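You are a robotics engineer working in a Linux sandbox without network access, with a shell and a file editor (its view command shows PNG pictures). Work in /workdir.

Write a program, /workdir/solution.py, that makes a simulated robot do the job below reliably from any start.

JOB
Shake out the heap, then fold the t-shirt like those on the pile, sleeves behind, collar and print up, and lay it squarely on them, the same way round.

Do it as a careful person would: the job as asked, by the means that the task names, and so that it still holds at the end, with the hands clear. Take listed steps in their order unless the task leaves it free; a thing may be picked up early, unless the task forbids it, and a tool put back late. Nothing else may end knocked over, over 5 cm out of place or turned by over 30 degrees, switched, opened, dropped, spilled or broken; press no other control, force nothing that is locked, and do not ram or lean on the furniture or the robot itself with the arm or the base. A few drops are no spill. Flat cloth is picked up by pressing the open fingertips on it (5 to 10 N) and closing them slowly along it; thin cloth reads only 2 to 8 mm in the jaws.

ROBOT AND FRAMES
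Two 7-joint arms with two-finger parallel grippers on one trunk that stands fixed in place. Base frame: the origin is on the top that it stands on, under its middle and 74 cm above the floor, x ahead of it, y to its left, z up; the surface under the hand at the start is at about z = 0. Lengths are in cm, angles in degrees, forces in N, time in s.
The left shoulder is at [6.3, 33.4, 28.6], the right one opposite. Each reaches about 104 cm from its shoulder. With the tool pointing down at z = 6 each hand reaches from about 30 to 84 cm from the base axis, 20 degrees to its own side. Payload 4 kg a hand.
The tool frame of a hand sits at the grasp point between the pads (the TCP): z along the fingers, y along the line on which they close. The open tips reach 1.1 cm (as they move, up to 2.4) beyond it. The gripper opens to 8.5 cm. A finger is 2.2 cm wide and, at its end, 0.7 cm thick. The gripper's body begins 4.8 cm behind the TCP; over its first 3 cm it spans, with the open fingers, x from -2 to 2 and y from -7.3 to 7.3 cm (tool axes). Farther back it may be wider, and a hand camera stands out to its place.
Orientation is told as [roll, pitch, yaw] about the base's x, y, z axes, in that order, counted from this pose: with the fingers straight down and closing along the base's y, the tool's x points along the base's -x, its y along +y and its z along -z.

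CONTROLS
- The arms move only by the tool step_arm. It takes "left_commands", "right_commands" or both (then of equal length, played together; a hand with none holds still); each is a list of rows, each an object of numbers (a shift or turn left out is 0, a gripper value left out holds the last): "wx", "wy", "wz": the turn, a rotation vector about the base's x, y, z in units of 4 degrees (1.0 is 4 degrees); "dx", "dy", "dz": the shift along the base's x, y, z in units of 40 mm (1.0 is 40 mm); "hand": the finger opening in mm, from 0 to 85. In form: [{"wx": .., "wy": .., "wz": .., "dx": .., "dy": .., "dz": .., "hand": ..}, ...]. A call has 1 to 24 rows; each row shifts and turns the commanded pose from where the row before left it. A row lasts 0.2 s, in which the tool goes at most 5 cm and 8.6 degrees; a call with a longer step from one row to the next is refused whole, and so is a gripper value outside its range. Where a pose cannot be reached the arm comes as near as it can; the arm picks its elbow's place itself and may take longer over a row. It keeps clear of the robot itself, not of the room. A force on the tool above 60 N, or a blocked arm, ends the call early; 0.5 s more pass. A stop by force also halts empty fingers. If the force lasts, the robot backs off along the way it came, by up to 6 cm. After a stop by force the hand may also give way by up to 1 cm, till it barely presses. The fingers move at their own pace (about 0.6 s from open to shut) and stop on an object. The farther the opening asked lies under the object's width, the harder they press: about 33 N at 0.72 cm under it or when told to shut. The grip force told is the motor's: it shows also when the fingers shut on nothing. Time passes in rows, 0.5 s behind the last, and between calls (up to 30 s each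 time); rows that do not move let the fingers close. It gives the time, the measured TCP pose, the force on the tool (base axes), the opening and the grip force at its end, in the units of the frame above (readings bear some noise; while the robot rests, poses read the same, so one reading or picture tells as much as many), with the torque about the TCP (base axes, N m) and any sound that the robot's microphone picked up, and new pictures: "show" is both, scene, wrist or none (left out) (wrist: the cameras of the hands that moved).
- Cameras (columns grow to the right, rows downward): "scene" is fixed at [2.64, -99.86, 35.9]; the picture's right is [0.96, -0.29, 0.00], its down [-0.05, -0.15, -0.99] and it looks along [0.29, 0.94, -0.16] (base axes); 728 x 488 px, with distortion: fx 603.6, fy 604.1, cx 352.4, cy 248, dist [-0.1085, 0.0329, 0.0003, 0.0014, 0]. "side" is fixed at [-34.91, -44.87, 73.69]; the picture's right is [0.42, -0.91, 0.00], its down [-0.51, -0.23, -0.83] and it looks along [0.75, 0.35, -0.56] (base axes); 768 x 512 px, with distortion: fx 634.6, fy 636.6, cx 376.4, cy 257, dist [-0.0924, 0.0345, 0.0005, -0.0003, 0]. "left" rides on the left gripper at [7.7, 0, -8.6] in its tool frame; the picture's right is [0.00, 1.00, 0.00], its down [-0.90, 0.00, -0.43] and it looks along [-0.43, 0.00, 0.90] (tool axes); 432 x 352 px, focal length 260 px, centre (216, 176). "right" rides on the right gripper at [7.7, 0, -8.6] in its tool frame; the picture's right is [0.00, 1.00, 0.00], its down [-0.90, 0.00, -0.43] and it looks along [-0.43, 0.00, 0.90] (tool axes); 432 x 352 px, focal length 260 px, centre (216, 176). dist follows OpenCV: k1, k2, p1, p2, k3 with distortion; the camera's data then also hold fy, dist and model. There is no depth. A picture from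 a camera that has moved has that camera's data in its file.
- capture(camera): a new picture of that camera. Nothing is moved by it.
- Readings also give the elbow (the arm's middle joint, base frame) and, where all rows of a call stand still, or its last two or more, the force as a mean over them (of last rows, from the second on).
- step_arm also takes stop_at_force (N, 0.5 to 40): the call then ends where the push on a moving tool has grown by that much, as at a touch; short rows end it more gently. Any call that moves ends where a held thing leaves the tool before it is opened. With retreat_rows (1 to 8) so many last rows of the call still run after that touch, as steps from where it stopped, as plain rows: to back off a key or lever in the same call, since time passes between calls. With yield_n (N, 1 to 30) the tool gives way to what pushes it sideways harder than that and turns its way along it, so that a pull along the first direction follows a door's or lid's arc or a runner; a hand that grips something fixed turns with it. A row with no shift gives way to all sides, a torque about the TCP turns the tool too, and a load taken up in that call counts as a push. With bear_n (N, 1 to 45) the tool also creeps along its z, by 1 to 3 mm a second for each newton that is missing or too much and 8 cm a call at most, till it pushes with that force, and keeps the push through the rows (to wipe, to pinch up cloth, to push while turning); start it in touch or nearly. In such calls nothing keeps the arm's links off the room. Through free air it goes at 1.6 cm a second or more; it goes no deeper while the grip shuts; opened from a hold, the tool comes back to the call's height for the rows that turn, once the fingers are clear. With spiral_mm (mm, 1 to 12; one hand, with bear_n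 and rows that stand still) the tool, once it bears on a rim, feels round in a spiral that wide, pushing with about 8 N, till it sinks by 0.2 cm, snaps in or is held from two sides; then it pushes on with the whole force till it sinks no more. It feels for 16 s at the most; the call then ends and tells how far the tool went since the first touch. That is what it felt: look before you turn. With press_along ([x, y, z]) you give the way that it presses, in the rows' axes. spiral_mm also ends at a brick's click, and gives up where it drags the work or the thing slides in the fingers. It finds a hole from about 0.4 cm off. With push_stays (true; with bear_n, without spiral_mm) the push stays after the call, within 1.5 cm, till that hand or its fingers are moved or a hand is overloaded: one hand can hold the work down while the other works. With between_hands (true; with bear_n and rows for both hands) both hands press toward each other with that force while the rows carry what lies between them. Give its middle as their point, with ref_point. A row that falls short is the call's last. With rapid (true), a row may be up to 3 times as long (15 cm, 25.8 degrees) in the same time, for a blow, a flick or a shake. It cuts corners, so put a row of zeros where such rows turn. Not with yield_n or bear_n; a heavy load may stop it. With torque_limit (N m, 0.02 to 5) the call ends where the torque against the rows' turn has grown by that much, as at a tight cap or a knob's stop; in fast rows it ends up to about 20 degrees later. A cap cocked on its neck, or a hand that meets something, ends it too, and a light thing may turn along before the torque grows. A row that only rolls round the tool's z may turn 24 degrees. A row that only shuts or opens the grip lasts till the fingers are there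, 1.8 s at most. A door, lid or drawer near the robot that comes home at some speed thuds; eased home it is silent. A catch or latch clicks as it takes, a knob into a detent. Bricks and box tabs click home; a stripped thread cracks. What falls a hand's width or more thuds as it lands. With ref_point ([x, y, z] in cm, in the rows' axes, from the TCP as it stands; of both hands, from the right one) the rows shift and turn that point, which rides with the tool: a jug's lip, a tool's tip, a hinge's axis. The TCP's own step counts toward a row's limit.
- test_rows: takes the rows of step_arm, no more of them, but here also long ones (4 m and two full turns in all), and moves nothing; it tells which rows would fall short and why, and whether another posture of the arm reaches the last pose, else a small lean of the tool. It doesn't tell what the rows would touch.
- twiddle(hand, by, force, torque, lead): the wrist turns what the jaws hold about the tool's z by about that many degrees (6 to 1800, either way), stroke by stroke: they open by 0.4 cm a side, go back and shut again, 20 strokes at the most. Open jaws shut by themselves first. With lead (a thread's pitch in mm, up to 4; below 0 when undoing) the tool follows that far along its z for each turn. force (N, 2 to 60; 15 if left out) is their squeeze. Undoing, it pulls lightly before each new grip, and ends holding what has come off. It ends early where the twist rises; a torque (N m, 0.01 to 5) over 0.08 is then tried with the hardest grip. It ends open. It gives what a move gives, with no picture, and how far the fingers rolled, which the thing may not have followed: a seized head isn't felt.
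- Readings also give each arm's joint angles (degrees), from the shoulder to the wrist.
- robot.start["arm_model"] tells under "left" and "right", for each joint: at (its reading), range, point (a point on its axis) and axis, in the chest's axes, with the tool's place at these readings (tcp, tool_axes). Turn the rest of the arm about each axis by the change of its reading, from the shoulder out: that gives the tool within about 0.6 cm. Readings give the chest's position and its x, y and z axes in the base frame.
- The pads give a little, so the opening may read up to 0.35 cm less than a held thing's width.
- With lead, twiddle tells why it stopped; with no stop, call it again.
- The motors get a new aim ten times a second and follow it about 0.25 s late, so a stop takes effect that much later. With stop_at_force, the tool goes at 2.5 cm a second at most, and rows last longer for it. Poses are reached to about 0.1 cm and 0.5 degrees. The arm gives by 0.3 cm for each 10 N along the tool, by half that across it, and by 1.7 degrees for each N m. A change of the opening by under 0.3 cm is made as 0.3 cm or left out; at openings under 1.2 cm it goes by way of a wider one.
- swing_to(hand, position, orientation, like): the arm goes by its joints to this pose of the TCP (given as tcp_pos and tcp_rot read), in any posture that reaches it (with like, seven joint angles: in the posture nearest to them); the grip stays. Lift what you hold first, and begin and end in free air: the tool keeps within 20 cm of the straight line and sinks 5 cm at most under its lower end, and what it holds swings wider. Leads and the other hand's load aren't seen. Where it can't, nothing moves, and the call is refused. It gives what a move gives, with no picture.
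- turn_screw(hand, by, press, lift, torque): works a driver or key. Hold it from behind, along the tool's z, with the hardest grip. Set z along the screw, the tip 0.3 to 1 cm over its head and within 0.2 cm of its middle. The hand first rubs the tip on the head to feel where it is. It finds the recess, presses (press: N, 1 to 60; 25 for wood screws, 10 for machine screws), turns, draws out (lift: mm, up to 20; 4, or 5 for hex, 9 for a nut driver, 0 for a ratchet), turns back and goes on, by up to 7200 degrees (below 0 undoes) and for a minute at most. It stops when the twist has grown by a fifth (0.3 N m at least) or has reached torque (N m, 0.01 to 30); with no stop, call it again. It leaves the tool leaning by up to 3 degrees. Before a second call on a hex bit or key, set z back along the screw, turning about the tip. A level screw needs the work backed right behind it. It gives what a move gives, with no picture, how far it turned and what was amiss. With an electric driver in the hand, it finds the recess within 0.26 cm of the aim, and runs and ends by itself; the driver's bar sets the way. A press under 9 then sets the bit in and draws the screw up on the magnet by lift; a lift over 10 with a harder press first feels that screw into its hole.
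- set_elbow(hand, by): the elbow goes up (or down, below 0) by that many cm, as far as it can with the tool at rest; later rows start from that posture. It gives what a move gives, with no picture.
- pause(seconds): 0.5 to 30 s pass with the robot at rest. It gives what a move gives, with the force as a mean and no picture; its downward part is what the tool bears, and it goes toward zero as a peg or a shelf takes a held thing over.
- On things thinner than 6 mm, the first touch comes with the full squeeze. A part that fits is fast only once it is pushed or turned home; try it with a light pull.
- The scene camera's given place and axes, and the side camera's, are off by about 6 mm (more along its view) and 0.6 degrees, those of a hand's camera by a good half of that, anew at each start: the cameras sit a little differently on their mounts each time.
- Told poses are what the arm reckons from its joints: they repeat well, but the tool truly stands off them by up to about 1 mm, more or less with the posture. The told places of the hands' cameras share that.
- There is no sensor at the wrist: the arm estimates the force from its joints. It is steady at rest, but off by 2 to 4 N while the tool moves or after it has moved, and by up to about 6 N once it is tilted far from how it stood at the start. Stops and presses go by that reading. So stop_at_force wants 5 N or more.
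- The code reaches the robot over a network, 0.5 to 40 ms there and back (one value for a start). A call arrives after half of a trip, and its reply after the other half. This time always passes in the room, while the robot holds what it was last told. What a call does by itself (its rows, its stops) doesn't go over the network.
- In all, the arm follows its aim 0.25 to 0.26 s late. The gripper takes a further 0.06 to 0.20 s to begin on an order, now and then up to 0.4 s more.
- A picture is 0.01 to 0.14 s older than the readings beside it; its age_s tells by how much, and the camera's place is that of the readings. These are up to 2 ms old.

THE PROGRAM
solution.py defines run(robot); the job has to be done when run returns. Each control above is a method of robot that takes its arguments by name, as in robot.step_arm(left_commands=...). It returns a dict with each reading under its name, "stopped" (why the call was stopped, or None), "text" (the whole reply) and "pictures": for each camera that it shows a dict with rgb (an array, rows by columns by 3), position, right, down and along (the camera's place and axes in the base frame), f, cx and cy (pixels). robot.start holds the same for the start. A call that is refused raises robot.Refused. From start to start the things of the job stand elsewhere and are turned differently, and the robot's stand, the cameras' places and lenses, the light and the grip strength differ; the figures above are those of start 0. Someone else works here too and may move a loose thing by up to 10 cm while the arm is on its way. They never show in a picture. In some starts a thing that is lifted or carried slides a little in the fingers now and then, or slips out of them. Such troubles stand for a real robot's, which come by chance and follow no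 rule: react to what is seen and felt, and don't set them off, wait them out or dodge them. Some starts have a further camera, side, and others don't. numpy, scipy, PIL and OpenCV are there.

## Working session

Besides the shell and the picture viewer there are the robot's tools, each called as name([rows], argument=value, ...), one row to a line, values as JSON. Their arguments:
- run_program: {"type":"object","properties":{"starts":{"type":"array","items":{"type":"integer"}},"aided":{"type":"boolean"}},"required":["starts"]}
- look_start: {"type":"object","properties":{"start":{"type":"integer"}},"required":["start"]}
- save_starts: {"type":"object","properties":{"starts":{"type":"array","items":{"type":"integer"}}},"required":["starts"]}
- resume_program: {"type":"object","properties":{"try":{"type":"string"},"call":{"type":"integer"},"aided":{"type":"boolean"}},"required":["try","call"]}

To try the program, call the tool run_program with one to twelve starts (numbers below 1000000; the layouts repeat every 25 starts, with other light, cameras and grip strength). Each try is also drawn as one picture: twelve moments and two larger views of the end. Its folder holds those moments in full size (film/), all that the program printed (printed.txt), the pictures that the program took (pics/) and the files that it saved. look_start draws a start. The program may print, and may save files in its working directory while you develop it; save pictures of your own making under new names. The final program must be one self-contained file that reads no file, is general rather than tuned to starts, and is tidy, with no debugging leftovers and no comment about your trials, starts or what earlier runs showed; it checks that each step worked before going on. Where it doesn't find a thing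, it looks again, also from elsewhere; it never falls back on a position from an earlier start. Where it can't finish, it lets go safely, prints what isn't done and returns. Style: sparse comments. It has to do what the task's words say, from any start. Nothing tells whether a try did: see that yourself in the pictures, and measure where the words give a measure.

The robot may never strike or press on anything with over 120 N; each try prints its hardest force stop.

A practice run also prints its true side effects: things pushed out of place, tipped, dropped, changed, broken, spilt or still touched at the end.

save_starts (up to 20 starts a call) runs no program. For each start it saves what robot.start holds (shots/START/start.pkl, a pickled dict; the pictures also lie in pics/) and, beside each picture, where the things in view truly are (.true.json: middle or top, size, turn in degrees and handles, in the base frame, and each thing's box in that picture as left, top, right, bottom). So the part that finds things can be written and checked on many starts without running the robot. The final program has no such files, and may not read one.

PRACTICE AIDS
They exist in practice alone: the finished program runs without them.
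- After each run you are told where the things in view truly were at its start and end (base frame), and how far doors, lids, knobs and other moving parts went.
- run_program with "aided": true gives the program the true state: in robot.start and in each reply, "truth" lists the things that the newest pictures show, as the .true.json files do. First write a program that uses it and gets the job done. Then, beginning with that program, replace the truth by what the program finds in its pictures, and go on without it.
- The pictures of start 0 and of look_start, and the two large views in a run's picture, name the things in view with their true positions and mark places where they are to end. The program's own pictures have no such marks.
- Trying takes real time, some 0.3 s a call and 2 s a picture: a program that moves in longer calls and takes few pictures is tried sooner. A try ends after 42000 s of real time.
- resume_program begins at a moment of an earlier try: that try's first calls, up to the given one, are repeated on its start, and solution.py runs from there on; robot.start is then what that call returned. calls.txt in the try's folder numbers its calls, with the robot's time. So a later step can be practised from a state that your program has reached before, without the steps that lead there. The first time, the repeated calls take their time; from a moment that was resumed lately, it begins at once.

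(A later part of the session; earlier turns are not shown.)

```bash
cd /workdir && cat src/h_job.py
```

```text
# ---------------------------------------------------------------- the moves, as tracks

HEM_SPAN, TIP_SPAN = 30.5, 44.0
HEM_DRAPE = ((27.5, 47), (13.5, 34), (-1.5, 19), (-13.5, 7), (-18.5, 3))  # u and z of the hands
TIP_DRAPE = ((-15, 37), (0, 21), (17, 3.5))
LOW_DRAPE = ((-15, 37), (-8, 15), (3, 7), (17, 3.5))
SLEEVE_GRIP = (14.0, 17.0)
SIDE_LINES = (-1.0, 0.35)  # narrower at the hem, where the flaps loosen while the shirt hangs
FOLD_GRIP, FOLD_DEPTH, FOLD_OPENING = 6.5, 1.4, 45
SUN_TO_COLLAR = 13.9
AIM = (-0.2, 0.3)  # makes up for how the cloth falls from the fingers
ALL_LAYERS = 0.5  # what the jaws read when they hold the flaps too
MOST_MOVES = 100


def line_of(p, q, frame):
    """The middle of two pinches, the bearing across them, that bearing turned to the frame's, and their distance."""
    angle = bearing(p - q) - 90
    return (p + q) / 2, angle, angle + wrap(frame.angle - angle), np.linalg.norm(p - q)


def drape(frame, angle, span, stations):
    return [(frame.world((u, 0)), angle, span, z) for u, z in stations]


def hem_tracks(p, q, inward, frame):
    """Lifts the shirt by its hem till it hangs free, and draws it down onto the frame; p ends on the frame's left."""
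    middle, start, end, span = line_of(p, q, frame)
    peeled, taut = middle + 8 * inward, span + 1.5
    top = drape(frame, end, taut, HEM_DRAPE)[0]
    return held_line((middle, start, span, PINCH_Z), (peeled, start, taut, 16), ((peeled + top[0]) / 2, (start + end) / 2, taut, 34),
                     top, *drape(frame, end, max(taut, HEM_SPAN), HEM_DRAPE[1:]))


def tip_tracks(p, q, frame, widest=0, stations=TIP_DRAPE):
    """Lifts the shirt by two tips, spreads it in the air and draws it down onto the frame."""
    middle, start, end, span = line_of(p, q, frame)
    top = drape(frame, end, span, stations)[0]
    return held_line((middle, start, span, PINCH_Z), (middle, start, span, 14), ((middle + top[0]) / 2, (start + end) / 2, span, 28),
                     top, *drape(frame, end, max(widest, span), stations))


def side_tracks(frame, side, half, grips):
    """Turns a side in; the grips (u, v) at the hem and the sleeve are given as for the left side."""
    return [arc(frame, -90 * side, (u, side * v), (u, side * (2 * line - v)), 0.8 * (v - line), 3.3, 25)
            for (u, v), line in zip(grips, np.add(half, SIDE_LINES))]


def collar_tracks(frame, grips, pile):
    """Turns the upper half over onto the lower, so that it is as long as the shirts on the pile."""
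    line = HALF_LENGTH - pile.length - 0.2
    return [arc(frame, 180, (u, v), (2 * line - u, v), 15, 4.5, 20) for u, v in grips]


class Places:
    """Knows the frames in which a shirt can be spread, folded and taken away."""

    UNFIT = 1500

    def __init__(self, room, planner):
        self.room, self.planner, self.pile, self.half = room, planner, room.pile, room.pile.width / 2
        ground = along(mirrored([(-23, 0), (-23, 17), (3, 17), (5, 21), (12, 22), (19, 14), (23, 5), (23, 0)]), 4)
        frames = [Frame((x, y), a) for x in range(22, 56, 3) for y in range(-24, 25, 3) for a in range(75, 290, 15)]
        xy = np.array([f.world(ground) for f in frames])
        free = np.minimum(room.around(np.dstack([xy, np.zeros(xy.shape[:2])])), room.pile.distance(xy))
        free = np.minimum(free, room.table.inside(xy) - 2).min(1)
        frames = [f for f, gap in zip(frames, free) if gap > 0]
        extra = 2 * np.maximum(3 - free[free > 0], 0) ** 2
        rough = extra + sum(planner.rough(np.array([f.carry(pair) for f in frames]))
                            for pair in np.array(self.folds(Frame((0, 0), 0)))[:, :, [0, -1]])
        self.frames, self.costs = [], []
        for _ in range(min(70, len(frames))):
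            i = rough.argmin()
            self.frames.append(frames[i])
            self.costs.append(min(self.cost(frames[i]) + extra[i], self.UNFIT))
            rough += self.nearness(frames[i], frames) * (4 + self.costs[-1] / 25)
            rough[i] = np.inf
        self.costs, angles = np.array(self.costs), np.array([f.angle for f in self.frames])
        for angle in set(angles[self.costs < self.costs.min() + 500]):
            frame = self.frames[np.where(angles == angle, self.costs, np.inf).argmin()]
            grips = frame.world([(-1, -FOLD_GRIP), (-1, FOLD_GRIP)])
            transfer = Transfer(room, grips, Frame(self.pile.world((-9, 0)), self.pile.angle), self.pile.top)
            self.costs[angles == angle] += min([cost for cost, _ in transfer.plans(Transfer.GUESSES[:2])] + [400])
        self.middle = np.mean([self.frames[i].centre for i in np.argsort(self.costs)[:8]], 0)

    def folds(self, frame, margin=0.0):
        return [*(side_tracks(frame, s, self.half, [(-20 - margin, 14.8 + margin), np.add(SLEEVE_GRIP, margin)]) for s in (1, -1)),
                collar_tracks(frame, [(18.3 + margin, s * (self.half - 2)) for s in (1, -1)], self.pile)]

    def total(self, moves):
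        """The cost of some moves; infinite if there is no room for one of them."""
        total = 0
        for tracks in moves:
            total += self.planner.plan(tracks)[0] if total < np.inf else 0
        return total

    def cost(self, frame):
        """The cost of all the moves in a frame, allowing for a shirt that comes to lie a little off."""
        p, q = frame.world([(-12, 14.7), (-12, -14.7)])
        total = self.total(self.folds(frame) + [hem_tracks(p, q, frame.u, frame)])
        if total < np.inf:
            for tracks in self.folds(frame, 1.5) + self.folds(Frame(frame.world((-2, 0)), frame.angle))[:2]:
                total += min(self.planner.plan(tracks)[0], 400) / 2
        return total

    @staticmethod
    def nearness(frame, frames):
        """1 for the frames that are much like this one, else 0."""
        return np.array([np.linalg.norm(f.centre - frame.centre) < 5 and abs(wrap(f.angle - frame.angle)) < 10 for f in frames], float)

    def suits(self, frame):
        """Whether a shirt can be folded where it lies; if not, frames like this one become dearer."""
        if abs(wrap(frame.angle)) > 62 and self.total(self.folds(frame)) < np.inf:
            return True
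        self.costs += 150 * self.nearness(frame, self.frames)
        return False

    def best(self, options, most=np.inf):
        """The cheapest of options (cost, bearing, frame -> tracks) in any frame: the frame and the ways, or None."""
        order = sorted((cost + extra + (wrap(frame.angle - angle) / 14) ** 2, i, k) for k, (extra, angle, _) in enumerate(options)
                       for i, (frame, cost) in enumerate(zip(self.frames, self.costs)) if cost < most)
        least, found = np.inf, None
        for cost, i, k in order:
            if cost + 15 > least:
                break
            more, ways = self.planner.plan(options[k][2](self.frames[i]))
            if cost + more < least:
                least, found = cost + more, (self.frames[i], ways)
        return found


# ---------------------------------------------------------------- the job

class Job:
    """Looks, tells how far the shirt has come, and makes the next move."""

    def __init__(self, robot):
        self.room = Room(robot.start, find_table(list(robot.start["pictures"].values())))
        self.rig = Rig(robot, self.room)
        self.eyes, self.planner = Eyes(self.rig), Planner(self.room)
        self.hands = Hands(self.rig, self.eyes)
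        self.places = self.expected = self.frame = self.bare = None
        self.folded, self.halved = frozenset(), False
        self.history, self.shaken = [], []

    def repeats(self, *moves):
        """How often these moves were made since the last move of another kind."""
        return len(list(itertools.takewhile(moves.__contains__, self.history[::-1])))

    def plan(self, *choices, **options):
        """The ways for the first of some choices of tracks for which there is room."""
        for tracks in choices:
            ways = self.planner.plan(tracks, **options)[1]
            if ways:
                return ways
        raise Trouble("no room for the arms")

    def expect(self, frame, points=mirrored(PATTERN)):
        self.expected = frame.world(np.array(points) * 1.05)

    def find_pile(self):
        known = self.room.pile

        def inspect(near):
            pile = (known is None or known.distance(near) < 8) and self.eyes.pile_at(near)
            return pile if pile and (known is None or known.distance(pile.centre) < 3) else None

        pile = (known and inspect(known.centre)) or self.eyes.search(inspect)
        if pile is None:
            raise Trouble("the pile was not found")
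        self.room.pile = pile
        if self.places is None or np.linalg.norm(pile.centre - self.places.pile.centre) > 2:
            self.places = Places(self.room, self.planner)

    def find_shirt(self):
        shape = self.expected is not None and self.eyes.shirt_at(self.expected, 1.5 if self.halved else 0.4)
        shape = shape or self.eyes.search(self.eyes.shirt_at, self.room.pile)
        if shape is None:
            raise Trouble("the shirt was not found")
        self.expected = shape.outline[::len(shape.outline) // 16]
        return shape

    def spread(self, shape):
        """The flat or partly folded shirt that the outline shows, or None."""
        half = self.room.pile.width / 2
        guesses = [(Frame(hem.world((HALF_LENGTH, 0)), hem.angle), frozenset()) for hem in shape.edges[:2]]
        if self.frame:
            for folded in {self.folded, self.folded | {1}, self.folded | {-1}}:
                middle = self.frame.world((0, -3.8 * sum(folded)))
                guesses += [(self.frame, folded), (Frame(self.frame.centre + shape.centre - middle, self.frame.angle), folded)]
        spreads = [s for s in (Spread(shape, *guess, half) for guess in guesses) if s.good]
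        return min(spreads, key=lambda s: s.misfit, default=None)

    def step(self, failures):
        """Makes one move and tells whether the job is done. After many failures in a row it starts afresh."""
        if self.bare:
            return self.inspect()
        if self.places is None:
            self.find_pile()
        shape = self.find_shirt()
        box = self.halved_box(shape)
        if failures >= 4:
            self.frame, self.halved = None, False
            pairs = self.tip_pairs(shape)
            if failures % 2 or not self.shake_out(shape, *pairs[0]):
                self.draw(shape, pairs[0])
        elif box:
            self.stack(shape, box)
        else:
            self.fold(shape)
        return False

    def fold(self, shape):
        spread = self.spread(shape)
        self.halved = False
        self.frame, self.folded = (spread.frame, spread.folded) if spread else (None, frozenset())
        face_up = shape.chart.area(shape.sun) > (8 if spread else 25)
        if spread is None:
            self.unfold(shape, face_up)
        elif not self.folded and (face_up or not self.places.suits(self.frame)):
            hem = Frame(self.frame.world((-HALF_LENGTH, 0)), self.frame.angle)
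            self.lay_by_hem(shape, hem, shape.hem_grips(hem, 2 * HALF_WIDTH, 1.3), face_up) or self.unfold(shape, face_up)
        elif len(self.folded) < 2:
            self.fold_side(shape, -1 if 1 in self.folded else 1)
        else:
            widest = max(self.frame.local(shape.outline), key=lambda uv: abs(uv[1]))
            if abs(widest[1]) > self.room.pile.width / 2 + 1.7 and self.repeats("tuck") < 3:
                self.tuck(shape, widest)
            else:
                self.fold_collar(shape)

    def unfold(self, shape, face_up):
        """Lays the shirt down anew: by a clean hem, else by the cuffs, an edge or two tips; draws it into reach where need be."""
        tries, shakes, wide = self.repeats("hem"), self.repeats("tips"), shape.area > 850
        edges = [e for e in shape.edges[:2] if e.promise > max(7.5, shape.edges[0].promise - 1) and shape.area > 480 and tries < 3]
        hems = [e for e in edges if sum([shakes > 0, e.u @ shape.lie.u > 0.8, e.whole_hem and e.width > 31 and tries < 2]) > 1]

        def lay(edge):
            grips = shape.hem_grips(edge, edge.width, 1.3 + 0.3 * tries) if edge.whole_hem else [*map(shape.tip, edge.ends)]
            return self.lay_by_hem(shape, edge, grips, face_up)

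        if wide and any(map(lay, hems)):
            return
        if self.repeats("tips", "hem", "draw") >= (8 if shape.area < 1100 else 14):
            self.history.append("lift")
            return self.drag([shape.chart.xy[shape.depth == shape.depth.max()][0]], 0)
        pairs = [shape.cuff_grips()] if wide and shakes < 2 else []
        if any(self.shake_out(shape, *pair) for pair in pairs) or any(map(lay, edges)):
            return
        pairs += self.tip_pairs(shape)
        if not any(self.shake_out(shape, *pair) for pair in pairs[:1 + 3 * max(self.repeats("draw") - 1, 0)]):
            self.draw(shape, pairs[0])

    def tip_pairs(self, shape):
        """Pairs of tips, the farthest apart first; those last that have led back to a shape like this one."""
        peaks, turn = shape.corners(30)
        doubt, rated = 0.03 * min(self.repeats("tips"), 4), []
        for i, j in itertools.combinations(peaks, 2):
            pair = shape.tip(i), shape.tip(j)
            span = np.linalg.norm(pair[0] - pair[1])
            stale = shape.area > 650 and any(abs(a - shape.area) < 60 and abs(s - span) < 7 for a, s in self.shaken[-3:])
            rated.append((span * self.rig.random.normal(1, doubt) + 0.02 * (turn[i] + turn[j]) - 25 * stale, pair))
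        if not rated:
            raise Trouble("the shirt shows no tips")
        return [pair for _, pair in sorted(rated, key=lambda r: -r[0])]

    def shake_out(self, shape, p, q):
        table = self.room.table
        p, q = sorted((p, q), key=lambda xy: table.local(xy)[1])
        if self.planner.plan([t[:2] for t in tip_tracks(p, q, table)])[1] is None:
            return False
        rolled = self.repeats("tips") > 0 and shape.area < 650
        # A shirt that is wound round the line between its tips unwinds when it is drawn the right way over the table.
        back, stations = 180 * (rolled and self.repeats("tips") % 2), LOW_DRAPE if rolled else TIP_DRAPE
        found = self.places.best([(extra, bearing(a - b) - 90, lambda f, a=a, b=b: tip_tracks(
            *(a, b)[::-1 if back else 1], Frame(f.centre, f.angle + back), TIP_SPAN, stations)) for extra, a, b in ((0, p, q), (150, q, p))])
        if found is None:
            return False
        frame, ways = Frame(found[0].centre, found[0].angle + back), found[1]
        self.history.append("tips")
        self.hands.approach(ways, shape)
        self.hands.pinch(ways)
        self.expect(frame, mirrored([(-17, 18), (18, 24)]))
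        self.hands.carry(ways, slice(1, 4))
        as_planned = self.hands.stretch(TIP_SPAN)
        self.hands.shake()
        self.hands.carry(ways if as_planned else self.way_down(ways, frame, stations), slice(-len(stations), None))
        self.shaken.append((shape.area, np.linalg.norm(p - q)))
        self.hands.release(ways)
        return True

    def lay_by_hem(self, shape, hem, grips, flip):
        p, q = grips[::-1] if flip else grips
        if self.planner.plan([t[:2] for t in hem_tracks(p, q, hem.u, hem)])[1] is None:
            return False
        found = self.places.best([(0, bearing(p - q) - 90, lambda f: hem_tracks(p, q, hem.u, f))], Places.UNFIT)
        if found is None:
            return False
        frame, ways = found
        self.history.append("hem")
        self.hands.approach(ways, shape)
        self.hands.pinch(ways)
        self.expect(frame)
        self.hands.carry(ways, slice(1, 4))
        if np.linalg.norm(p - q) < HEM_SPAN - 2.5 and not self.hands.stretch(HEM_SPAN):
            ways = self.way_down(ways, frame, HEM_DRAPE)
        self.hands.carry(ways, slice(1 - len(HEM_DRAPE), None))
        self.hands.release(ways)
        return True

    def way_down(self, lift, frame, stations):
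        """The ways that lay the hanging shirt down with the hands as far apart as they now are. Without any, puts it back."""
        held = {h: self.rig.now(h) for h in sorted(HANDS, key=lambda h: -frame.local(self.rig.now(h))[1])}
        span, first = np.linalg.norm(held["left"][:2] - held["right"][:2]), stations[0][0]
        try:
            return self.plan(*(held_line(*drape(frame, frame.angle, span, [(first + share * (u - first), z) for u, z in stations]))
                               for share in (1, 0.85, 0.6, 0.2)), hands=tuple(held), held=held)
        except Trouble:
            self.hands.put_back(lift, 3)
            raise

    def draw(self, shape, tips):
        """Draws the shirt toward the working place: by the tip that is harder to reach, else by any part that can be."""
        p, q = sorted(tips, key=lambda xy: -xy[1])
        middle = self.places.middle + self.rig.random.normal(0, 1.5 * min(self.repeats("draw"), 4), 2)
        reach, shift = 17 * unit(unit(p - q) + [0, 1]), middle - shape.centre
        self.history.append("draw")

        def rank(pull):
            hand, tip, target = pull
            cost = self.planner.plan([track(Frame(tip, bearing(reach)), 90, (0, 0, PINCH_Z), (0, 0, 14))], (hand,))[0]
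            return np.linalg.norm(target - tip) < 6, unit(target - tip) @ unit(shape.centre - tip) > 0.5, -cost

        others = [shape.tip(i) for i in sorted(shape.corners(25)[0], key=lambda i: -shape.outline[i] @ shift)] + [shape.centre]
        pulls = [pull[1:] for pull in sorted(zip(HANDS, (p, q), (middle + reach, middle - reach)), key=rank)]
        for grip, target in pulls + [(xy, xy + shift) for xy in others]:
            far = np.linalg.norm(target - grip)
            line = track(Frame(grip, bearing(target - grip)), 0, (0, 0, PINCH_Z), *[(s * far, 0, 7) for s in (0.1, 0.5, 0.9)], (far, 0, 3.5))
            ways = self.planner.plan([line], turns=(0, 30, -30, 60, -60, 90))[1]
            if ways:
                self.hands.approach(ways, shape)
                self.hands.pinch(ways)
                self.expected = np.vstack([self.expected + 0.3 * (target - grip), target])
                self.hands.carry(ways)
                self.hands.release(ways, 40)
                return
        raise Trouble("the shirt is out of reach")

    def turn_over(self, shape, step, *choices):
        ways = self.plan(*choices)
        self.hands.approach(ways, shape)
        self.hands.turn_over(ways, step)

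    def fold_side(self, shape, side):
        frame, move = self.frame, f"side {side}"
        deeper = 0.3 * min(self.repeats(move), 2)
        corner = shape.inset(frame.world((-19, side * 13)), -frame.u, 1.9)
        corner = shape.inset(corner, side * frame.v, 1.2 + deeper)
        sleeve = shape.nearest(frame.world(np.add(SLEEVE_GRIP, (0.4, 2.0)) * (1, side)), 1.25 + deeper)
        grips, inward = frame.local([corner, sleeve]) * [1, side], np.array([(0.7, -0.2), (0.3, -0.8)])
        self.history.append(move)
        self.turn_over(shape, 3, *(side_tracks(frame, side, self.room.pile.width / 2, grips + k * inward) for k in range(4)))

    def tuck(self, shape, tip):
        """Turns in a sleeve that sticks out of a folded side."""
        self.history.append("tuck")
        half, side, u, v = self.room.pile.width / 2, np.sign(tip[1]), tip[0], abs(tip[1]) - 1.2
        self.turn_over(shape, 3, [arc(self.frame, -90 * side, (u, side * v), (u, side * min(2 * half - v - 3, half - 4)), 4, 4.0, 20)])

    def fold_collar(self, shape):
        frame, half = self.frame, self.room.pile.width / 2
        corners = [shape.inset(frame.world((16, s * (half - 2))), s * frame.v, 2.0) for s in (1, -1)]
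        corners = [shape.inset(c, frame.u, 1.7 + 0.3 * min(self.repeats("half"), 2)) for c in corners]
        self.history.append("half")
        self.halved = True
        self.turn_over(shape, 3.5, *(collar_tracks(frame, frame.local(corners) - (0.7 * k, 0), self.room.pile) for k in range(3)))
        self.expect(frame, mirrored([(-23, half + 1), (1, half + 1)]))

    def halved_box(self, shape):
        """The frame of the finished fold, with u toward the collar, or None if it is lopsided or a sleeve sticks out."""
        pile, chart = self.room.pile, shape.chart
        if not (self.halved and chart.area(shape.sun) > 25):
            return None
        box, (length, width) = box_of(chart.xy[shape.mask], self.frame.angle + 180)
        sun, refolds = chart.middle(shape.sun), min(sum(move == "half" for move, _ in itertools.groupby(self.history)) - 1, 5)
        if max(abs(length - pile.length), abs(width - pile.width)) > 3.5 or shape.area < (0.915 - 0.012 * refolds) * length * width:
            return None
        # The collar may lie flipped or askew; the sides and the print tell how the shirt will lie once it has hung.
        u = np.arange(-8.0, 6.0)
        sides = [[box.local(shape.inset(box.world((k, 8 * s)), s * box.v, 0))[1] for k in u] for s in (1, -1)]
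        slope, v = np.polyfit(u, np.mean(sides, 0), 1)
        if np.abs(sides - box.local(sun)[1]).max() > pile.width / 2 + 1.8 + 0.25 * refolds:
            return None
        collar = box.local(sun)[0] + SUN_TO_COLLAR
        return Frame(box.world(((collar - length / 2) / 2, v)), box.angle + np.degrees(slope))

    def stack(self, shape, box):
        """Carries the folded shirt by its fold onto the pile; failing that, to a place from which it can go on."""
        tries = self.repeats("stack")
        self.history.append("stack")
        self.find_pile()
        pile, places = self.room.pile, self.places
        bare = Survey(self.eyes, pile)
        grips = [shape.inset(box.world((-9, s * FOLD_GRIP)), -box.u, FOLD_DEPTH + 0.4 * min(tries, 2)) for s in (1, -1)]
        skew = wrap(bearing(grips[0] - grips[1]) - 90 - box.angle)
        goals = [(Frame(pile.world(box.local(np.mean(grips, 0)) + AIM), pile.angle + skew), pile.top)]
        goals += [(Frame(places.frames[i].centre, places.frames[i].angle + 180), 0.0) for i in np.argsort(places.costs)[:5]]
        for goal, level in goals:
            for _, ways in Transfer(self.room, grips, goal, level).plans():
                try:
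                    self.hands.approach(ways, shape, FOLD_OPENING)
                except NoWay:
                    continue
                if self.rig.can_follow(ways):
                    self.hands.pinch(ways, ALL_LAYERS if tries < 3 else 0.06)
                    self.hands.carry(ways, slice(1, Transfer.FREE.start), 3.5)
                    self.hands.check(ways)
                    self.bare, self.frame = bare if level else None, Frame(goal.centre, goal.angle + 180)
                    self.expect(goal, mirrored([(-3, 10), (21, 10)]))
                    self.hands.carry(ways, slice(Transfer.FREE.start, Transfer.FREE.stop + 1), 3.5)
                    self.rig.settle()
                    self.hands.carry(ways, slice(Transfer.FREE.stop + 1, -1), 2.5)
                    return self.hands.release(ways, 35, {h: w[-1] for h, w in ways.items()})
        raise Trouble("no way to the pile")

    def inspect(self):
        """Tells whether the shirt lies squarely on the pile; if it lies there badly, takes it off again."""
        spill, shift = Survey(self.eyes, self.bare.pile, self.bare).change(self.bare)
        if self.is_neat(spill, shift):
            return True
        self.expected = None
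        if spill.max() < 14 and 0.8 < shift[2] < 9 and self.repeats("off") < 3:
            self.take_off(shift[:2].clip(-4, 4))
        self.bare, self.frame, self.halved = None, None, False
        self.find_pile()
        return False

    @staticmethod
    def is_neat(spill, shift):
        """The points of the collar, which stand higher than the rest, are allowed a little more."""
        spill = spill - [0.4, 0, 0, 0]
        return (spill.max() < 2.1 and (spill[:2] + spill[2:]).max() < 2.5
                and abs(shift[0] - 0.8) < 2.4 and abs(shift[1]) < 2.0 and shift[2] > 0.8)

    def take_off(self, shift):
        """Takes the shirt by a shoulder, from which its front and back hang together."""
        pile, inward = self.room.pile, 2.5 * self.repeats("off")
        self.history.append("off")
        self.drag([pile.world(shift + (6.5 - inward, s * (6.5 - inward))) for s in (1, -1)], pile.top + 0.6)

    def drag(self, grips, level):
        """Lifts the shirt with one hand, by any of the grips, and draws it out over the working place."""
        middle, plans = self.places.middle, []
        for grip in grips:
            onward, via = unit(middle - grip + [3, 0]), self.room.passage(grip, middle)
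            stations = [(grip, level + PINCH_Z), (grip, 22), ((grip + via) / 2, 36), (via, 38),
                        (middle - 6 * onward, 36), (middle + 4 * onward, 20), (middle + 16 * onward, 5)]
            line = track(Frame((0, 0), 0), self.room.pile.angle, *[(*xy, z) for xy, z in stations])
            plans.append(self.planner.plan([line], turns=(0, 30, -30, 60, -60, 90)))
        ways = min(plans, key=lambda p: p[0])[1]
        if ways is None:
            raise Trouble("no room for the arms")
        self.hands.approach(ways)
        self.hands.pinch(ways)
        self.expected = middle + np.outer((-20, 0, 18), onward)
        self.hands.carry(ways)
        self.hands.release(ways)


def run(robot):
    job, moves, troubles = Job(robot), 0, []
    for hand in HANDS:
        job.rig.raise_elbow(hand)
    while (moves < MOST_MOVES or job.bare) and len(troubles) < 10:
        moves += 1
        try:
            if job.step(len(troubles)):
                return
            troubles = []
        except (Trouble, robot.Refused, ValueError) as trouble:
            troubles.append(str(trouble))
            with contextlib.suppress(robot.Refused):
                job.hands.let_go()
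    print("Not done: the shirt is not folded and on the pile.", *troubles[-1:])
```

```bash
cd /workdir && cat src/g_hands.py
```

```text
# ---------------------------------------------------------------- handling cloth

class Hands:
    """Pinches, carries and lets go."""

    def __init__(self, rig, eyes):
        self.rig, self.eyes = rig, eyes

    def approach(self, ways, shape=None, opening=35):
        self.rig.bring({h: np.vstack([lifted(w[0], HOVER), w]) for h, w in in_rows(ways).items()}, opening)
        if shape:
            self.eyes.confirm(shape, ways)

    def pinch(self, ways, least=0.06):
        rig = self.rig
        down = in_rows({h: rig.from_here(h, w[0]) for h, w in ways.items()}, 2.5)
        rig.play({h: rig.rows(w) for h, w in down.items()}, stop_at_force=15)
        if any(np.linalg.norm(rig.now(h)[:3] - w[0, :3]) > 2.5 for h, w in ways.items()):
            raise Trouble("a hand did not get down to the cloth")
        rig.play({h: [{}, {}, {"hand": 0}] for h in ways}, bear_n=7, press_along=[0, 0, -1])
        stalled = [h for h in ways if rig.squeeze(h) < 15]
        if stalled:  # jaws that have stalled on the cloth take a new order to squeeze it
            rig.play({h: [{"hand": 3.1}, {"hand": 0}] for h in stalled})
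        self.check(ways, least)

    def check(self, hands, least=0.06):
        for hand in hands:
            if self.rig.width(hand) < least:
                raise Trouble(f"the {hand} hand holds too little cloth")

    def carry(self, ways, part=slice(1, None), step=4.8):
        self.rig.follow({h: w[part] for h, w in ways.items()}, step)

    def turn_over(self, ways, step):
        """Turns cloth over along arcs; lays it back if a hand loses it on the way up."""
        self.pinch(ways)
        for k in (1, 2):
            self.carry(ways, slice(k, k + 1), step)
            if not all(map(self.rig.holds, ways)):
                self.put_back(ways, k - 1)
                raise Trouble("the cloth slipped out")
        self.carry(ways, slice(3, None), step)
        self.release(ways)

    def put_back(self, ways, reached):
        self.carry({h: [*w[reached:0:-1], lifted(w[0], 1)] for h, w in ways.items()}, slice(None), 3)
        self.release(ways)

    def stretch(self, most):
        """Draws the hands apart and tells whether they got so far; if the cloth is taut sooner, eases it again."""
        left, right = (self.rig.now(h)[:2] for h in HANDS)
        gain = (most - np.linalg.norm(left - right)) / 2
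        out = {h: s * np.r_[unit(left - right), 0, 0, 0, 0] for h, s in zip(HANDS, (1, -1))}
        if gain > 0.5:
            ways = in_rows({h: [self.rig.now(h), self.rig.now(h) + gain * d] for h, d in out.items()}, 1.0)
            if self.rig.play({h: self.rig.rows(w) for h, w in ways.items()}, stop_at_force=7):
                self.rig.follow({h: self.rig.now(h) - EASE * d for h, d in out.items()})
                return False
        return True

    def shake(self):
        rows = [{"dz": z} for z in (-1.8, 0, 1.8, 0)] * 2
        self.rig.play({h: rows for h in HANDS}, rapid=True)
        self.rig.settle()

    def release(self, hands, opening=30, away=None):
        self.rig.play({h: [{"hand": opening}] for h in hands})
        self.rig.follow(away or {h: lifted(self.rig.now(h), HOVER) for h in hands})

    def let_go(self):
        """Sets down whatever the hands hold, opens them and lifts them clear."""
        rig = self.rig
        rig.settle()
        holding = [h for h in HANDS if rig.holds(h)]
        drop = min([rig.now(h)[2] - 6 for h in holding], default=0)
        least = min(rig.room.spare({h: np.tile(rig.now(h), (2, 1)) for h in HANDS}) - 0.3, -1.5)
        for drop in np.arange(drop, 2, -4):
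            ways = in_rows({h: [rig.now(h), lifted(rig.now(h), -drop * (h in holding))] for h in HANDS}, 2.0)
            if rig.room.spare(ways) > least:
                rig.play({h: rig.rows(ways[h]) for h in holding}, stop_at_force=10)
                break
        shut = [h for h in HANDS if rig.width(h) < 2.5 or h in holding]
        if shut:
            rig.play({h: [{"hand": max(35, 10 * rig.width(h) + 20)}] for h in shut})
        low = [h for h in HANDS if rig.now(h)[2] < 12]
        if low:
            rig.play({h: [{"dz": 0.8}] * 3 for h in low})
```

```bash
cd /workdir && cat src/d_shape.py; cat dev/fin6.py; cat dev/p53.txt
```

```text
# ---------------------------------------------------------------- the shirt's outline

HALF_LENGTH, HALF_WIDTH = 21.7, 16.0
ARMPIT, SHOULDER, NECK = (4.1, 16.0), (18.1, 13.5), (21.7, 5.2)
PATTERN = [(-HALF_LENGTH, HALF_WIDTH), ARMPIT, (4.1, 21.0), (10.5, 24.5), SHOULDER, NECK, (19.8, 0.0)]


def mirrored(points):
    points = np.array(points, float)
    return np.vstack([points, points[::-1] * [1, -1]])


def along(points, step=1.0):
    points = np.array(points, float)
    knots = np.r_[0, np.cumsum(np.linalg.norm(np.diff(points, axis=0), axis=1))]
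    t = np.linspace(0, knots[-1], int(knots[-1] / step) + 2)
    return np.stack([np.interp(t, knots, c) for c in points.T], 1)


class Shape:
    """A patch of cloth on a chart. Its outline runs counter-clockwise in steps of half a cm."""

    def __init__(self, chart, mask):
        self.chart, self.mask = chart, ndimage.binary_fill_holes(mask)
        self.centre, self.area = chart.middle(self.mask), chart.area(self.mask)
        self.sun = chart.sun & self.mask
        depth = ndimage.distance_transform_edt(self.mask) - ndimage.distance_transform_edt(~self.mask)
        self.depth = ndimage.gaussian_filter((depth - 0.5 * np.sign(depth)) * chart.CELL, 1.0).astype("f4")
        rim = max(cv2.findContours(self.mask.astype("u1"), cv2.RETR_EXTERNAL, cv2.CHAIN_APPROX_NONE)[0], key=len)
        rim = ndimage.gaussian_filter1d(chart.place(rim[:, 0, ::-1]), 1.5, axis=0, mode="wrap")
        rim = rim if cv2.contourArea(rim.astype("f4"), True) > 0 else rim[::-1]
        self.outline = along(np.vstack([rim, rim[0]]), 0.5)[:-1]

    def inside(self, xy):
        """How far points lie inside the outline."""
        return self.chart.read(self.depth, np.atleast_2d(xy))

    def inset(self, point, direction, depth):
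        """The place that lies so deep inside the edge which is met on going from the point in that direction."""
        line = point + np.arange(-5, 8, 0.1)[:, None] * direction
        within = self.inside(line) > 0
        edges = np.flatnonzero(within[:-1] & ~within[1:])
        if not len(edges):
            raise Trouble("the cloth has no edge where one is expected")
        return line[edges[np.abs(edges - 50).argmin()]] + (0.05 - depth) * direction

    def nearest(self, point, depth):
        """The place nearest to the point that lies so deep inside the outline."""
        xy = self.chart.xy[self.depth > depth]
        return xy[np.argsort(np.linalg.norm(xy - point, axis=1))[:5]].mean(0)

    def has_moved(self, view, pile):
        """Whether a close view shows table where cloth was, or cloth where none was."""
        chart, eye = Chart([view], self.chart.table, self.chart.z), view.pic["position"]
        near = (np.linalg.norm(chart.xy - eye[:2], axis=-1) < 17) & (chart.count > 0) & ~chart.behind(pile)
        near &= rays(view.pic, np.dstack([chart.xy, np.zeros(near.shape)]))[1] < 0.06  # above the fingers
        xy = chart.xy[near & chart.cloth]
        deepest = np.max([self.inside(xy + (eye[:2] - xy) * z / eye[2]) for z in (0, 2, 4, 6, 9)], 0)
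        return chart.area(near & ~chart.cloth & (self.depth > 2.2)) > 8 or chart.area(deepest < -2.2) > 15

    def corners(self, least):
        """The places along the outline where it turns outward, and by how much."""
        z = self.outline @ [1, 1j]
        turn = np.degrees(np.angle((np.roll(z, -7) - z) / (z - np.roll(z, 7))))
        peaks = np.flatnonzero((turn >= ndimage.maximum_filter1d(turn, 9, mode="wrap")) & (turn > least))
        return peaks, turn

    def stitching(self, edge):
        """How plainly a dark seam runs inside a stretch of the outline."""
        inward = across(unit(edge[-1] - edge[0]))
        points = edge[:, None] + np.arange(0.25, 3.5, 0.125)[:, None] * inward
        best = 0.0
        for layer in self.chart.layers:
            shade = self.chart.read(layer[..., 2], points)
            dips = np.minimum(shade[:, :-10], shade[:, 10:]) - shade[:, 5:-5]
            dips = dips[np.isfinite(dips).all(1)]
            if len(dips) > len(edge) / 3:
                dips = ndimage.maximum_filter1d(ndimage.uniform_filter1d(dips, 7, axis=0), 3, axis=1)
                best = max(best, np.percentile(dips, 30, axis=0).max())
        return best

    def edges(self):
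        """The stretches of the outline from corner to corner, those first that are best to take the shirt by."""
        peaks, turn = self.corners(30)
        found = [Edge(self, i, j, turn[[i, j]]) for i, j in itertools.permutations(peaks, 2)
                 if (j - i) % len(turn) <= len(turn) / 2 and 14 < np.linalg.norm(self.outline[i] - self.outline[j]) < 40]
        return sorted(found, key=lambda edge: -edge.promise)

    def lie(self):
        """The frame in which the pattern of a flat shirt agrees best with the outline; u points at the collar."""
        shifts, pattern = np.arange(-7.5, 8, 1.5), along([*mirrored(PATTERN), PATTERN[0]], 1.5)
        frames = [Frame(self.centre + xy, angle) for angle in range(0, 360, 8) for xy in itertools.product(shifts, shifts)]
        return frames[np.abs(self.inside([f.world(pattern) for f in frames])).clip(0, 2.5).mean(1).argmin()]

    def cuff_grips(self):
        u, v = self.lie.local(self.outline).T
        return [self.tip(np.argmax(np.where(u > -3, s * v + 0.3 * u, -99))) for s in (1, -1)]

    def hem_grips(self, hem, width, depth):
        corners = [self.inset(hem.world((3, s * (width / 2 - 2))), s * hem.v, 1.5) for s in (1, -1)]
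        return [self.inset(corner, -hem.u, depth) for corner in corners]

    def tip(self, index, depth=2.3):
        """A place to pinch just inside a corner."""
        corner = self.outline[index]
        near = self.chart.xy[self.mask]
        return corner + depth * unit(near[np.linalg.norm(near - corner, axis=1) < 4].mean(0) - corner)

    def fit(self, frame, points):
        """Moves the frame till the points (u, v) lie on the outline."""
        def placed(x):
            return Frame(frame.world(x[:2]), frame.angle + 3 * x[2])

        def off(x):
            return self.inside(placed(x).world(points)).astype(float)

        def slopes(x):
            return np.stack([(off(x + d) - off(x - d)) / 0.2 for d in 0.1 * np.eye(3)], 1)

        x = np.zeros(3)
        for scale in (2.0, 0.4):
            x = optimize.least_squares(off, x, slopes, loss="cauchy", f_scale=scale, max_nfev=25).x
        return placed(x)

    def beyond(self, frame, polygon):
        """How far the cloth sticks out of a polygon (u, v)."""
        polygon = np.array(polygon, "f4")
        return max(-cv2.pointPolygonTest(polygon, (float(u), float(v)), True) for u, v in frame.local(self.outline))


class Edge(Frame):
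    """A stretch of an outline between two corners, with u inward. Its promise tells how like the hem or a side it is."""

    def __init__(self, shape, i, j, turns):
        points = np.roll(shape.outline, -i, axis=0)[:(j - i) % len(shape.outline) + 1]
        super().__init__((points[0] + points[-1]) / 2, bearing(points[-1] - points[0]) + 90)
        self.ends, self.width = (i, j), np.linalg.norm(points[-1] - points[0])
        seam, bow = min(shape.stitching(points[4:-4]) / 0.04, 1), np.abs(self.local(points)[:, 0]).max()
        self.whole_hem = (abs(self.width - 30) < 5 and len(points) < 2.5 * self.width and turns.min() > 40
                          and abs(self.width - 31) / 2 + bow / 2 + np.abs(turns - 75).sum() / 60 - 2.5 * seam < 1.7)
        from_print = 22
        if shape.chart.area(shape.sun) > 8:
            from_print = np.linalg.norm(points[[0, -1]] - shape.chart.middle(shape.sun), axis=1).min(initial=22)
        self.promise = (2.5 * seam + 0.2 * from_print + 0.3 * self.local(shape.centre)[0]
                        - 0.35 * abs(self.width - 30) + 0.015 * min(turns.min(), 90))


class Spread:
    """How well an outline agrees with a flat shirt that has the given sides (1, -1) folded in to half a width."""

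    def __init__(self, shape, guess, folded, half):
        edges, tops, limits, self.folded = [], [], [], folded
        for side in (1, -1):
            if side in folded:
                edge, top = [(-18, half - 1.2), (17, half)], [(20.3, half - 1)]
                limit = [(-HALF_LENGTH, half), (0, half), (7, half + 6), (14, half + 6), (20, half)]
            else:
                edge, top, limit = [(-18, HALF_WIDTH), (1, HALF_WIDTH)], [SHOULDER], PATTERN[:-2]
            edges.append(along(edge) * [1, side])
            tops.append(along(top + PATTERN[-2:], 0.5) * [1, side])
            limits.append((np.array(limit + PATTERN[-2:]) * [1, side])[::side])
        self.frame = shape.fit(guess, np.vstack(edges + tops))
        self.sides = {s: shape.inside(self.frame.world(e)) for s, e in zip((1, -1), edges)}
        top = shape.inside(self.frame.world(np.vstack(tops)))
        self.hem = shape.inside(self.frame.world(along([(-HALF_LENGTH, 2 - half), (-HALF_LENGTH, half - 2)])))
        self.beyond = shape.beyond(self.frame, np.vstack(limits))
        off = np.concatenate([*self.sides.values(), top])
        self.misfit, self.missing = np.minimum(np.abs(off), 2.5).mean(), -off.min()
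        self.good = (self.misfit < 0.65 + 0.15 * len(folded) and self.missing < 2.0 + 0.6 * len(folded)
                     and self.beyond < 2.5 and self.hem.min() > -3.5)
# the last looks before halving and before stacking, and the end
exec(open('/workdir/dev/fin.py').read().split("\nif __name")[0])
a=sys.argv;ims=[]
for item in a[2:]:
    n,x,y,t=item.split(',');P=pics(f'/workdir/runs/{int(a[1]):03d}_start{n}');F=Frame((float(x),float(y)),float(t)+90);L=[]
    for q in P:
        d=q['along']-.22*q['down'];p=q['position']+d*q['position'][2]/-d[2]
        if q['position'][2]>32 and np.linalg.norm(p[:2]-F.centre)>19: L.append((q,p))
    for q,c,r,z,ang in [(L[-2][0],L[-2][1],26,.5,0),(L[-1][0],L[-1][1],16,1.5,0),(P[-3],F.centre,16,6,F.angle)]:
        im=top(load(q),c[:2],r,128/r,z,ang)[:256,:256];im=np.clip(im*(215/max(np.percentile(im,97),1)),0,255).astype('u1');cv2.putText(im,n,(2,11),0,.4,(0,0,255),1);ims.append(im)
mont(ims,'/workdir/dev/a.png',6,256)
950,15.7,-56.9,-79 953,-22,-16.6,-158 954,39,-41.7,-63 957,36.2,-40.8,-67 958,-22.1,-17.4,-153 959,-19.4,-10.9,-135 960,26.5,-41.4,-37 961,14.3,-54.8,-73 968,-17.6,-14.9,-111 972,-21.5,-15.2,-103 974,-19.4,-12.2,-146 976,28.1,-40.4,-51
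```

```bash
cd /workdir && cat dev/fin.py; cat src/e_look.py; cat dev/p51.txt
```

```text
# fin.py RUN start,x,y,turn ... : before/after top views of the pile from the final build's survey pictures
exec(open('/workdir/dev/sheet.py').read().split("if __name__")[0])
def pics(d):
    out=[]
    for f in sorted(glob.glob(d+'/pics/*.png'),key=lambda f:int(os.path.basename(f).split('_')[0])):
        if f.endswith(('left.png','right.png')):
            q={k:(np.array(v) if isinstance(v,list) else v) for k,v in json.load(open(f[:-4]+'.json')).items()};q['file']=f;out.append(q)
    return out
def load(q): return dict(q,rgb=cv2.imread(q['file'])[...,::-1])
if __name__=='__main__':
  a=sys.argv;ims=[];r,s=16,12
  for item in a[2:]:
    n,x,y,t=item.split(',');d=f'/workdir/runs/{int(a[1]):03d}_start{n}';P=pics(d);F=Frame((float(x),float(y)),float(t)+90)
    for k in (1,3):
        im=top(load(P[k-4]),F.centre,r,s,6.0,F.angle);im=np.clip(im*(205/max(np.percentile(im,97),1)),0,255).astype('u1')
        px=lambda uv:((r-np.atleast_2d(uv)[:,::-1])*s).astype('i4')
        cv2.polylines(im,[px(mirrored([(-11.45,9.45),(11.45,9.45)]))],True,(0,0,255),1)
        for m in (-2.5,2.5):
            for p in px(along(mirrored([(-11.45-m,0),(-11.45-m,9.45+m),(11.45+m,9.45+m),(11.45+m,0)]),1.5)): cv2.circle(im,tuple(map(int,p)),1,(255,255,255),-1)
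        cv2.putText(im,f'{n}:{k}',(2,14),0,.5,(0,0,255),1);ims.append(im)
  mont(ims,'/workdir/dev/a.png',4,ims[0].shape[1])


class Eyes:
    """Takes the hand cameras to where they see something."""

    def __init__(self, rig):
        self.rig, self.room, self.station = rig, rig.room, None

    def view(self, camera):
        poses = {h: self.rig.now(h) for h in HANDS}
        return View(self.rig.picture(camera), self.room, poses, camera if camera in HANDS else None)

    def stations(self, hand, points, height, slant):
        """Poses that see the points, those first whose line of sight has the slant asked for."""
        leans = range(-36, 37, 6)
        options = np.array(list(itertools.product(range(0, 360, 15), leans, leans, (0, 6, 12), (-0.33, -0.22, -0.1))))
        poses = np.c_[np.zeros((len(options), 3)), options[:, :3]]
        axes, target = tool_axes(poses), (points.min(0) + points.max(0)) / 2
        sight = np.einsum("nij,nj->ni", axes, CAMERA_AXES[2] + options[:, 4:] * CAMERA_AXES[1])
        sight /= np.linalg.norm(sight, axis=1)[:, None]
        eye = target + sight * ((height - options[:, 3] - target[2]) / np.minimum(sight[:, 2], -0.1))[:, None]
        poses[:, :3] = eye - axes @ CAMERA_AT
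        x, y, z = np.einsum("kj,nij,npi->knp", CAMERA_AXES, axes, points - eye[:, None], optimize=True)
        x, y = x / z, y / z
        missed = (np.abs(x) > 0.8) | (y < -0.65) | behind_fingers(x, y)
        cost = 40 * np.linalg.norm(sight[:, :2] - slant, axis=1) + 0.3 * options[:, 3] + 45 * missed.mean(1)
        near = np.argsort(cost)[:4000]
        poses, cost = poses[near], cost[near]
        room, _, q = self.room.alone(hand, poses)
        present = self.room.arms[hand].joints(self.rig.now(hand))[0]
        cost += 0.02 * np.abs(q - present).max(1) + 0.08 * np.abs(q[:, 3]) + 2 * np.maximum(3 - room, 0)
        order = [i for i in np.argsort(cost) if room[i] > 0.5 and abs(q[i, 3]) < 60]
        return [(cost[i], hand, poses[i]) for i in order[:40:8]]

    def look_at(self, points, height=57.0, slant=(0.0, 0.0), hands=HANDS):
        options = [s for h in hands for s in self.stations(h, np.atleast_2d(points), height, slant)]
        for _, hand, station in sorted(options, key=lambda s: s[0]):
            with contextlib.suppress(Trouble):
                return self.look_from(hand, station)
        raise Trouble("no place to look from")

    def look_from(self, hand, station):
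        self.rig.bring({hand: station}, 85)
        self.rig.settle()
        self.station = hand, station
        return self.view(hand)

    def pile_at(self, near):
        """Looks at a place from three sides and measures the pile, if it is there."""
        hand = min(HANDS, key=lambda h: np.linalg.norm(near - self.room.arms[h].shoulder[:2]))
        for _ in range(3):
            view = self.look_at([at(near + 16 * heading(a), 4) for a in range(0, 360, 45)], 48, hands=[hand])
            chart = Chart([view], self.room.table, 4.0)
            parts = [b for b in chart.blobs(chart.cloth, 60) if np.linalg.norm(chart.middle(b) - near) < 20]
            if not parts or chart.area(parts[0] & chart.sun) < 15:
                return None
            aimed, near = near, chart.middle(parts[0])
            if np.linalg.norm(near - aimed) < 3.5:
                break
        return read_pile([view] + self.beside(hand, near), self.room.table, near)

    def beside(self, hand, near):
        """Two more views from either side. The hand only shifts, so that errors in the camera's aim cancel out."""
        rig, here = self.rig, self.rig.now(hand)
        pairs = [here + np.outer((1, -1), np.r_[far * heading(here[3] + 90 + turn), 0, 0, 0, 0]) + [0, 0, rise, 0, 0, 0]
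                 for far in (11, 7, 4) for turn in (0, 25, -25, 50, -50) for rise in (0, -6, 5)]
        for pair in pairs:
            if self.room.spare({**in_rows({hand: [here, *pair]}), OTHER[hand]: rig.now(OTHER[hand])}) > -0.5:
                views = []
                for station in pair:
                    rig.follow({hand: station})
                    rig.settle()
                    views.append(self.view(hand))
                return views
        return [self.look_at(at(near, 4), 42, s * heading(here[3] + 90), [hand]) for s in (-0.3, 0.3)]

    def search(self, inspect, ignore=None):
        """Inspects the teal things in sight, then the parts of the table that aren't, till something is found."""
        table, tried = self.room.table, []
        views = [self.view(camera) for camera in self.rig.robot.start["pictures"]]
        for _ in range(10):
            chart = Chart(views, table, 3.0)
            wanted = chart.on_table & (ignore.distance(chart.xy) > 0 if ignore else True)
            parts = sorted(chart.blobs(chart.cloth & wanted, 30), key=lambda b: 0 if ignore else -(b & chart.sun).sum())
            places = [chart.middle(b) for b in parts]
            unseen = ndimage.distance_transform_edt((chart.count == 0) & wanted) * chart.CELL
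            if unseen.max() > 4:
                places.append(chart.place(np.unravel_index(unseen.argmax(), unseen.shape)))
            places += [table.world([-u, -v]) for v in (60, 100, 20) for u in (60, 25)]
            near = next((p for p in places if all(np.linalg.norm(p - t) > 10 for t in tried)), None)
            if near is None:
                break
            tried.append(near)
            try:
                found = inspect(near)
            except Trouble:
                continue
            if found:
                return found
            views += [self.view(h) for h in HANDS]
        return None

    def shirt_at(self, places, z=0.4):
        """The outline of the loose shirt at about these places, from as many views as it takes to see all round it."""
        places, pile = np.atleast_2d(places), self.room.pile
        near, views = places.mean(0), []
        height = np.clip(28 + 1.2 * np.linalg.norm(places - near, axis=1).max(), 46, 57)
        for slant in ((0, 0), (0, 0), (0, 0.25), (0, -0.25), (0.25, 0)):
            views.append(self.look_at(np.c_[places, np.zeros(len(places))], height, slant))
            chart = Chart(views, self.room.table, z)
            parts = chart.blobs(chart.cloth & ~chart.behind(pile), 40)
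            parts = [b for b in parts if pile.distance(chart.middle(b)) > 3 or np.linalg.norm(chart.middle(b) - near) < 10]
            if not parts:
                return None
            unseen = chart.unseen_rim(parts[0])
            if unseen.sum() < 25:
                break
            places = chart.xy[ndimage.binary_dilation(unseen, iterations=12)]
            places = places[::len(places) // 20]
        return Shape(chart, parts[0])

    def confirm(self, shape, hands):
        """Checks from close by that the cloth still lies as it did."""
        if any(shape.has_moved(self.view(hand), self.room.pile) for hand in hands):
            raise Trouble("the shirt has been moved")


class Survey:
    """The pile from above each of its four sides: how far the cloth reaches there, and where the print is.

    A later survey looks from the same stations, so that errors in the cameras' aim cancel out.
    """

    def __init__(self, eyes, pile, earlier=None):
        self.pile, self.stations, self.reach, views = pile, [], [], []
        for k, out in enumerate((pile.u, pile.v, -pile.u, -pile.v)):
            rim = [at(pile.centre + far * out + aside * across(out), 4) for far in (-3, 15) for aside in (-11, 0, 11)]
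            views.append(eyes.look_from(*earlier.stations[k]) if earlier else eyes.look_at(rim, 46, -0.1 * out))
            self.stations.append(eyes.station)
            chart = Chart(views[-1:], eyes.room.table, 4.0)
            parts = [chart.xy[b] for b in chart.blobs(chart.cloth, 20) if pile.distance(chart.xy[b]).min() < -3]
            self.reach.append(max([np.sort((xy - pile.centre) @ out)[-8] for xy in parts], default=0))
        self.sun = locate_sun(views, eyes.room.table, pile.centre)

    def change(self, earlier):
        """How much farther the cloth reaches at each side, and how the print has shifted (u, v, z)."""
        shift = np.full(3, np.inf)
        if self.sun is not None and earlier.sun is not None:
            shift = np.r_[self.pile.local(self.sun) - self.pile.local(earlier.sun), self.sun[2] - earlier.sun[2]]
        return np.maximum(np.subtract(self.reach, earlier.reach), 0), shift
912,-17.6,-14.1,-148 913,37,-39,-43 914,13.2,-56.5,-76 915,38.7,-49.6,-42 916,38.3,-40.2,-40 917,42.3,-55.2,-69 918,-17.7,-14.9,-111 919,-20.8,-18.4,-154 920,-19.6,-16.9,-157 921,-17.4,-15.7,-111 922,-21.5,-15.2,-104 923,18.1,-55.8,-100
```

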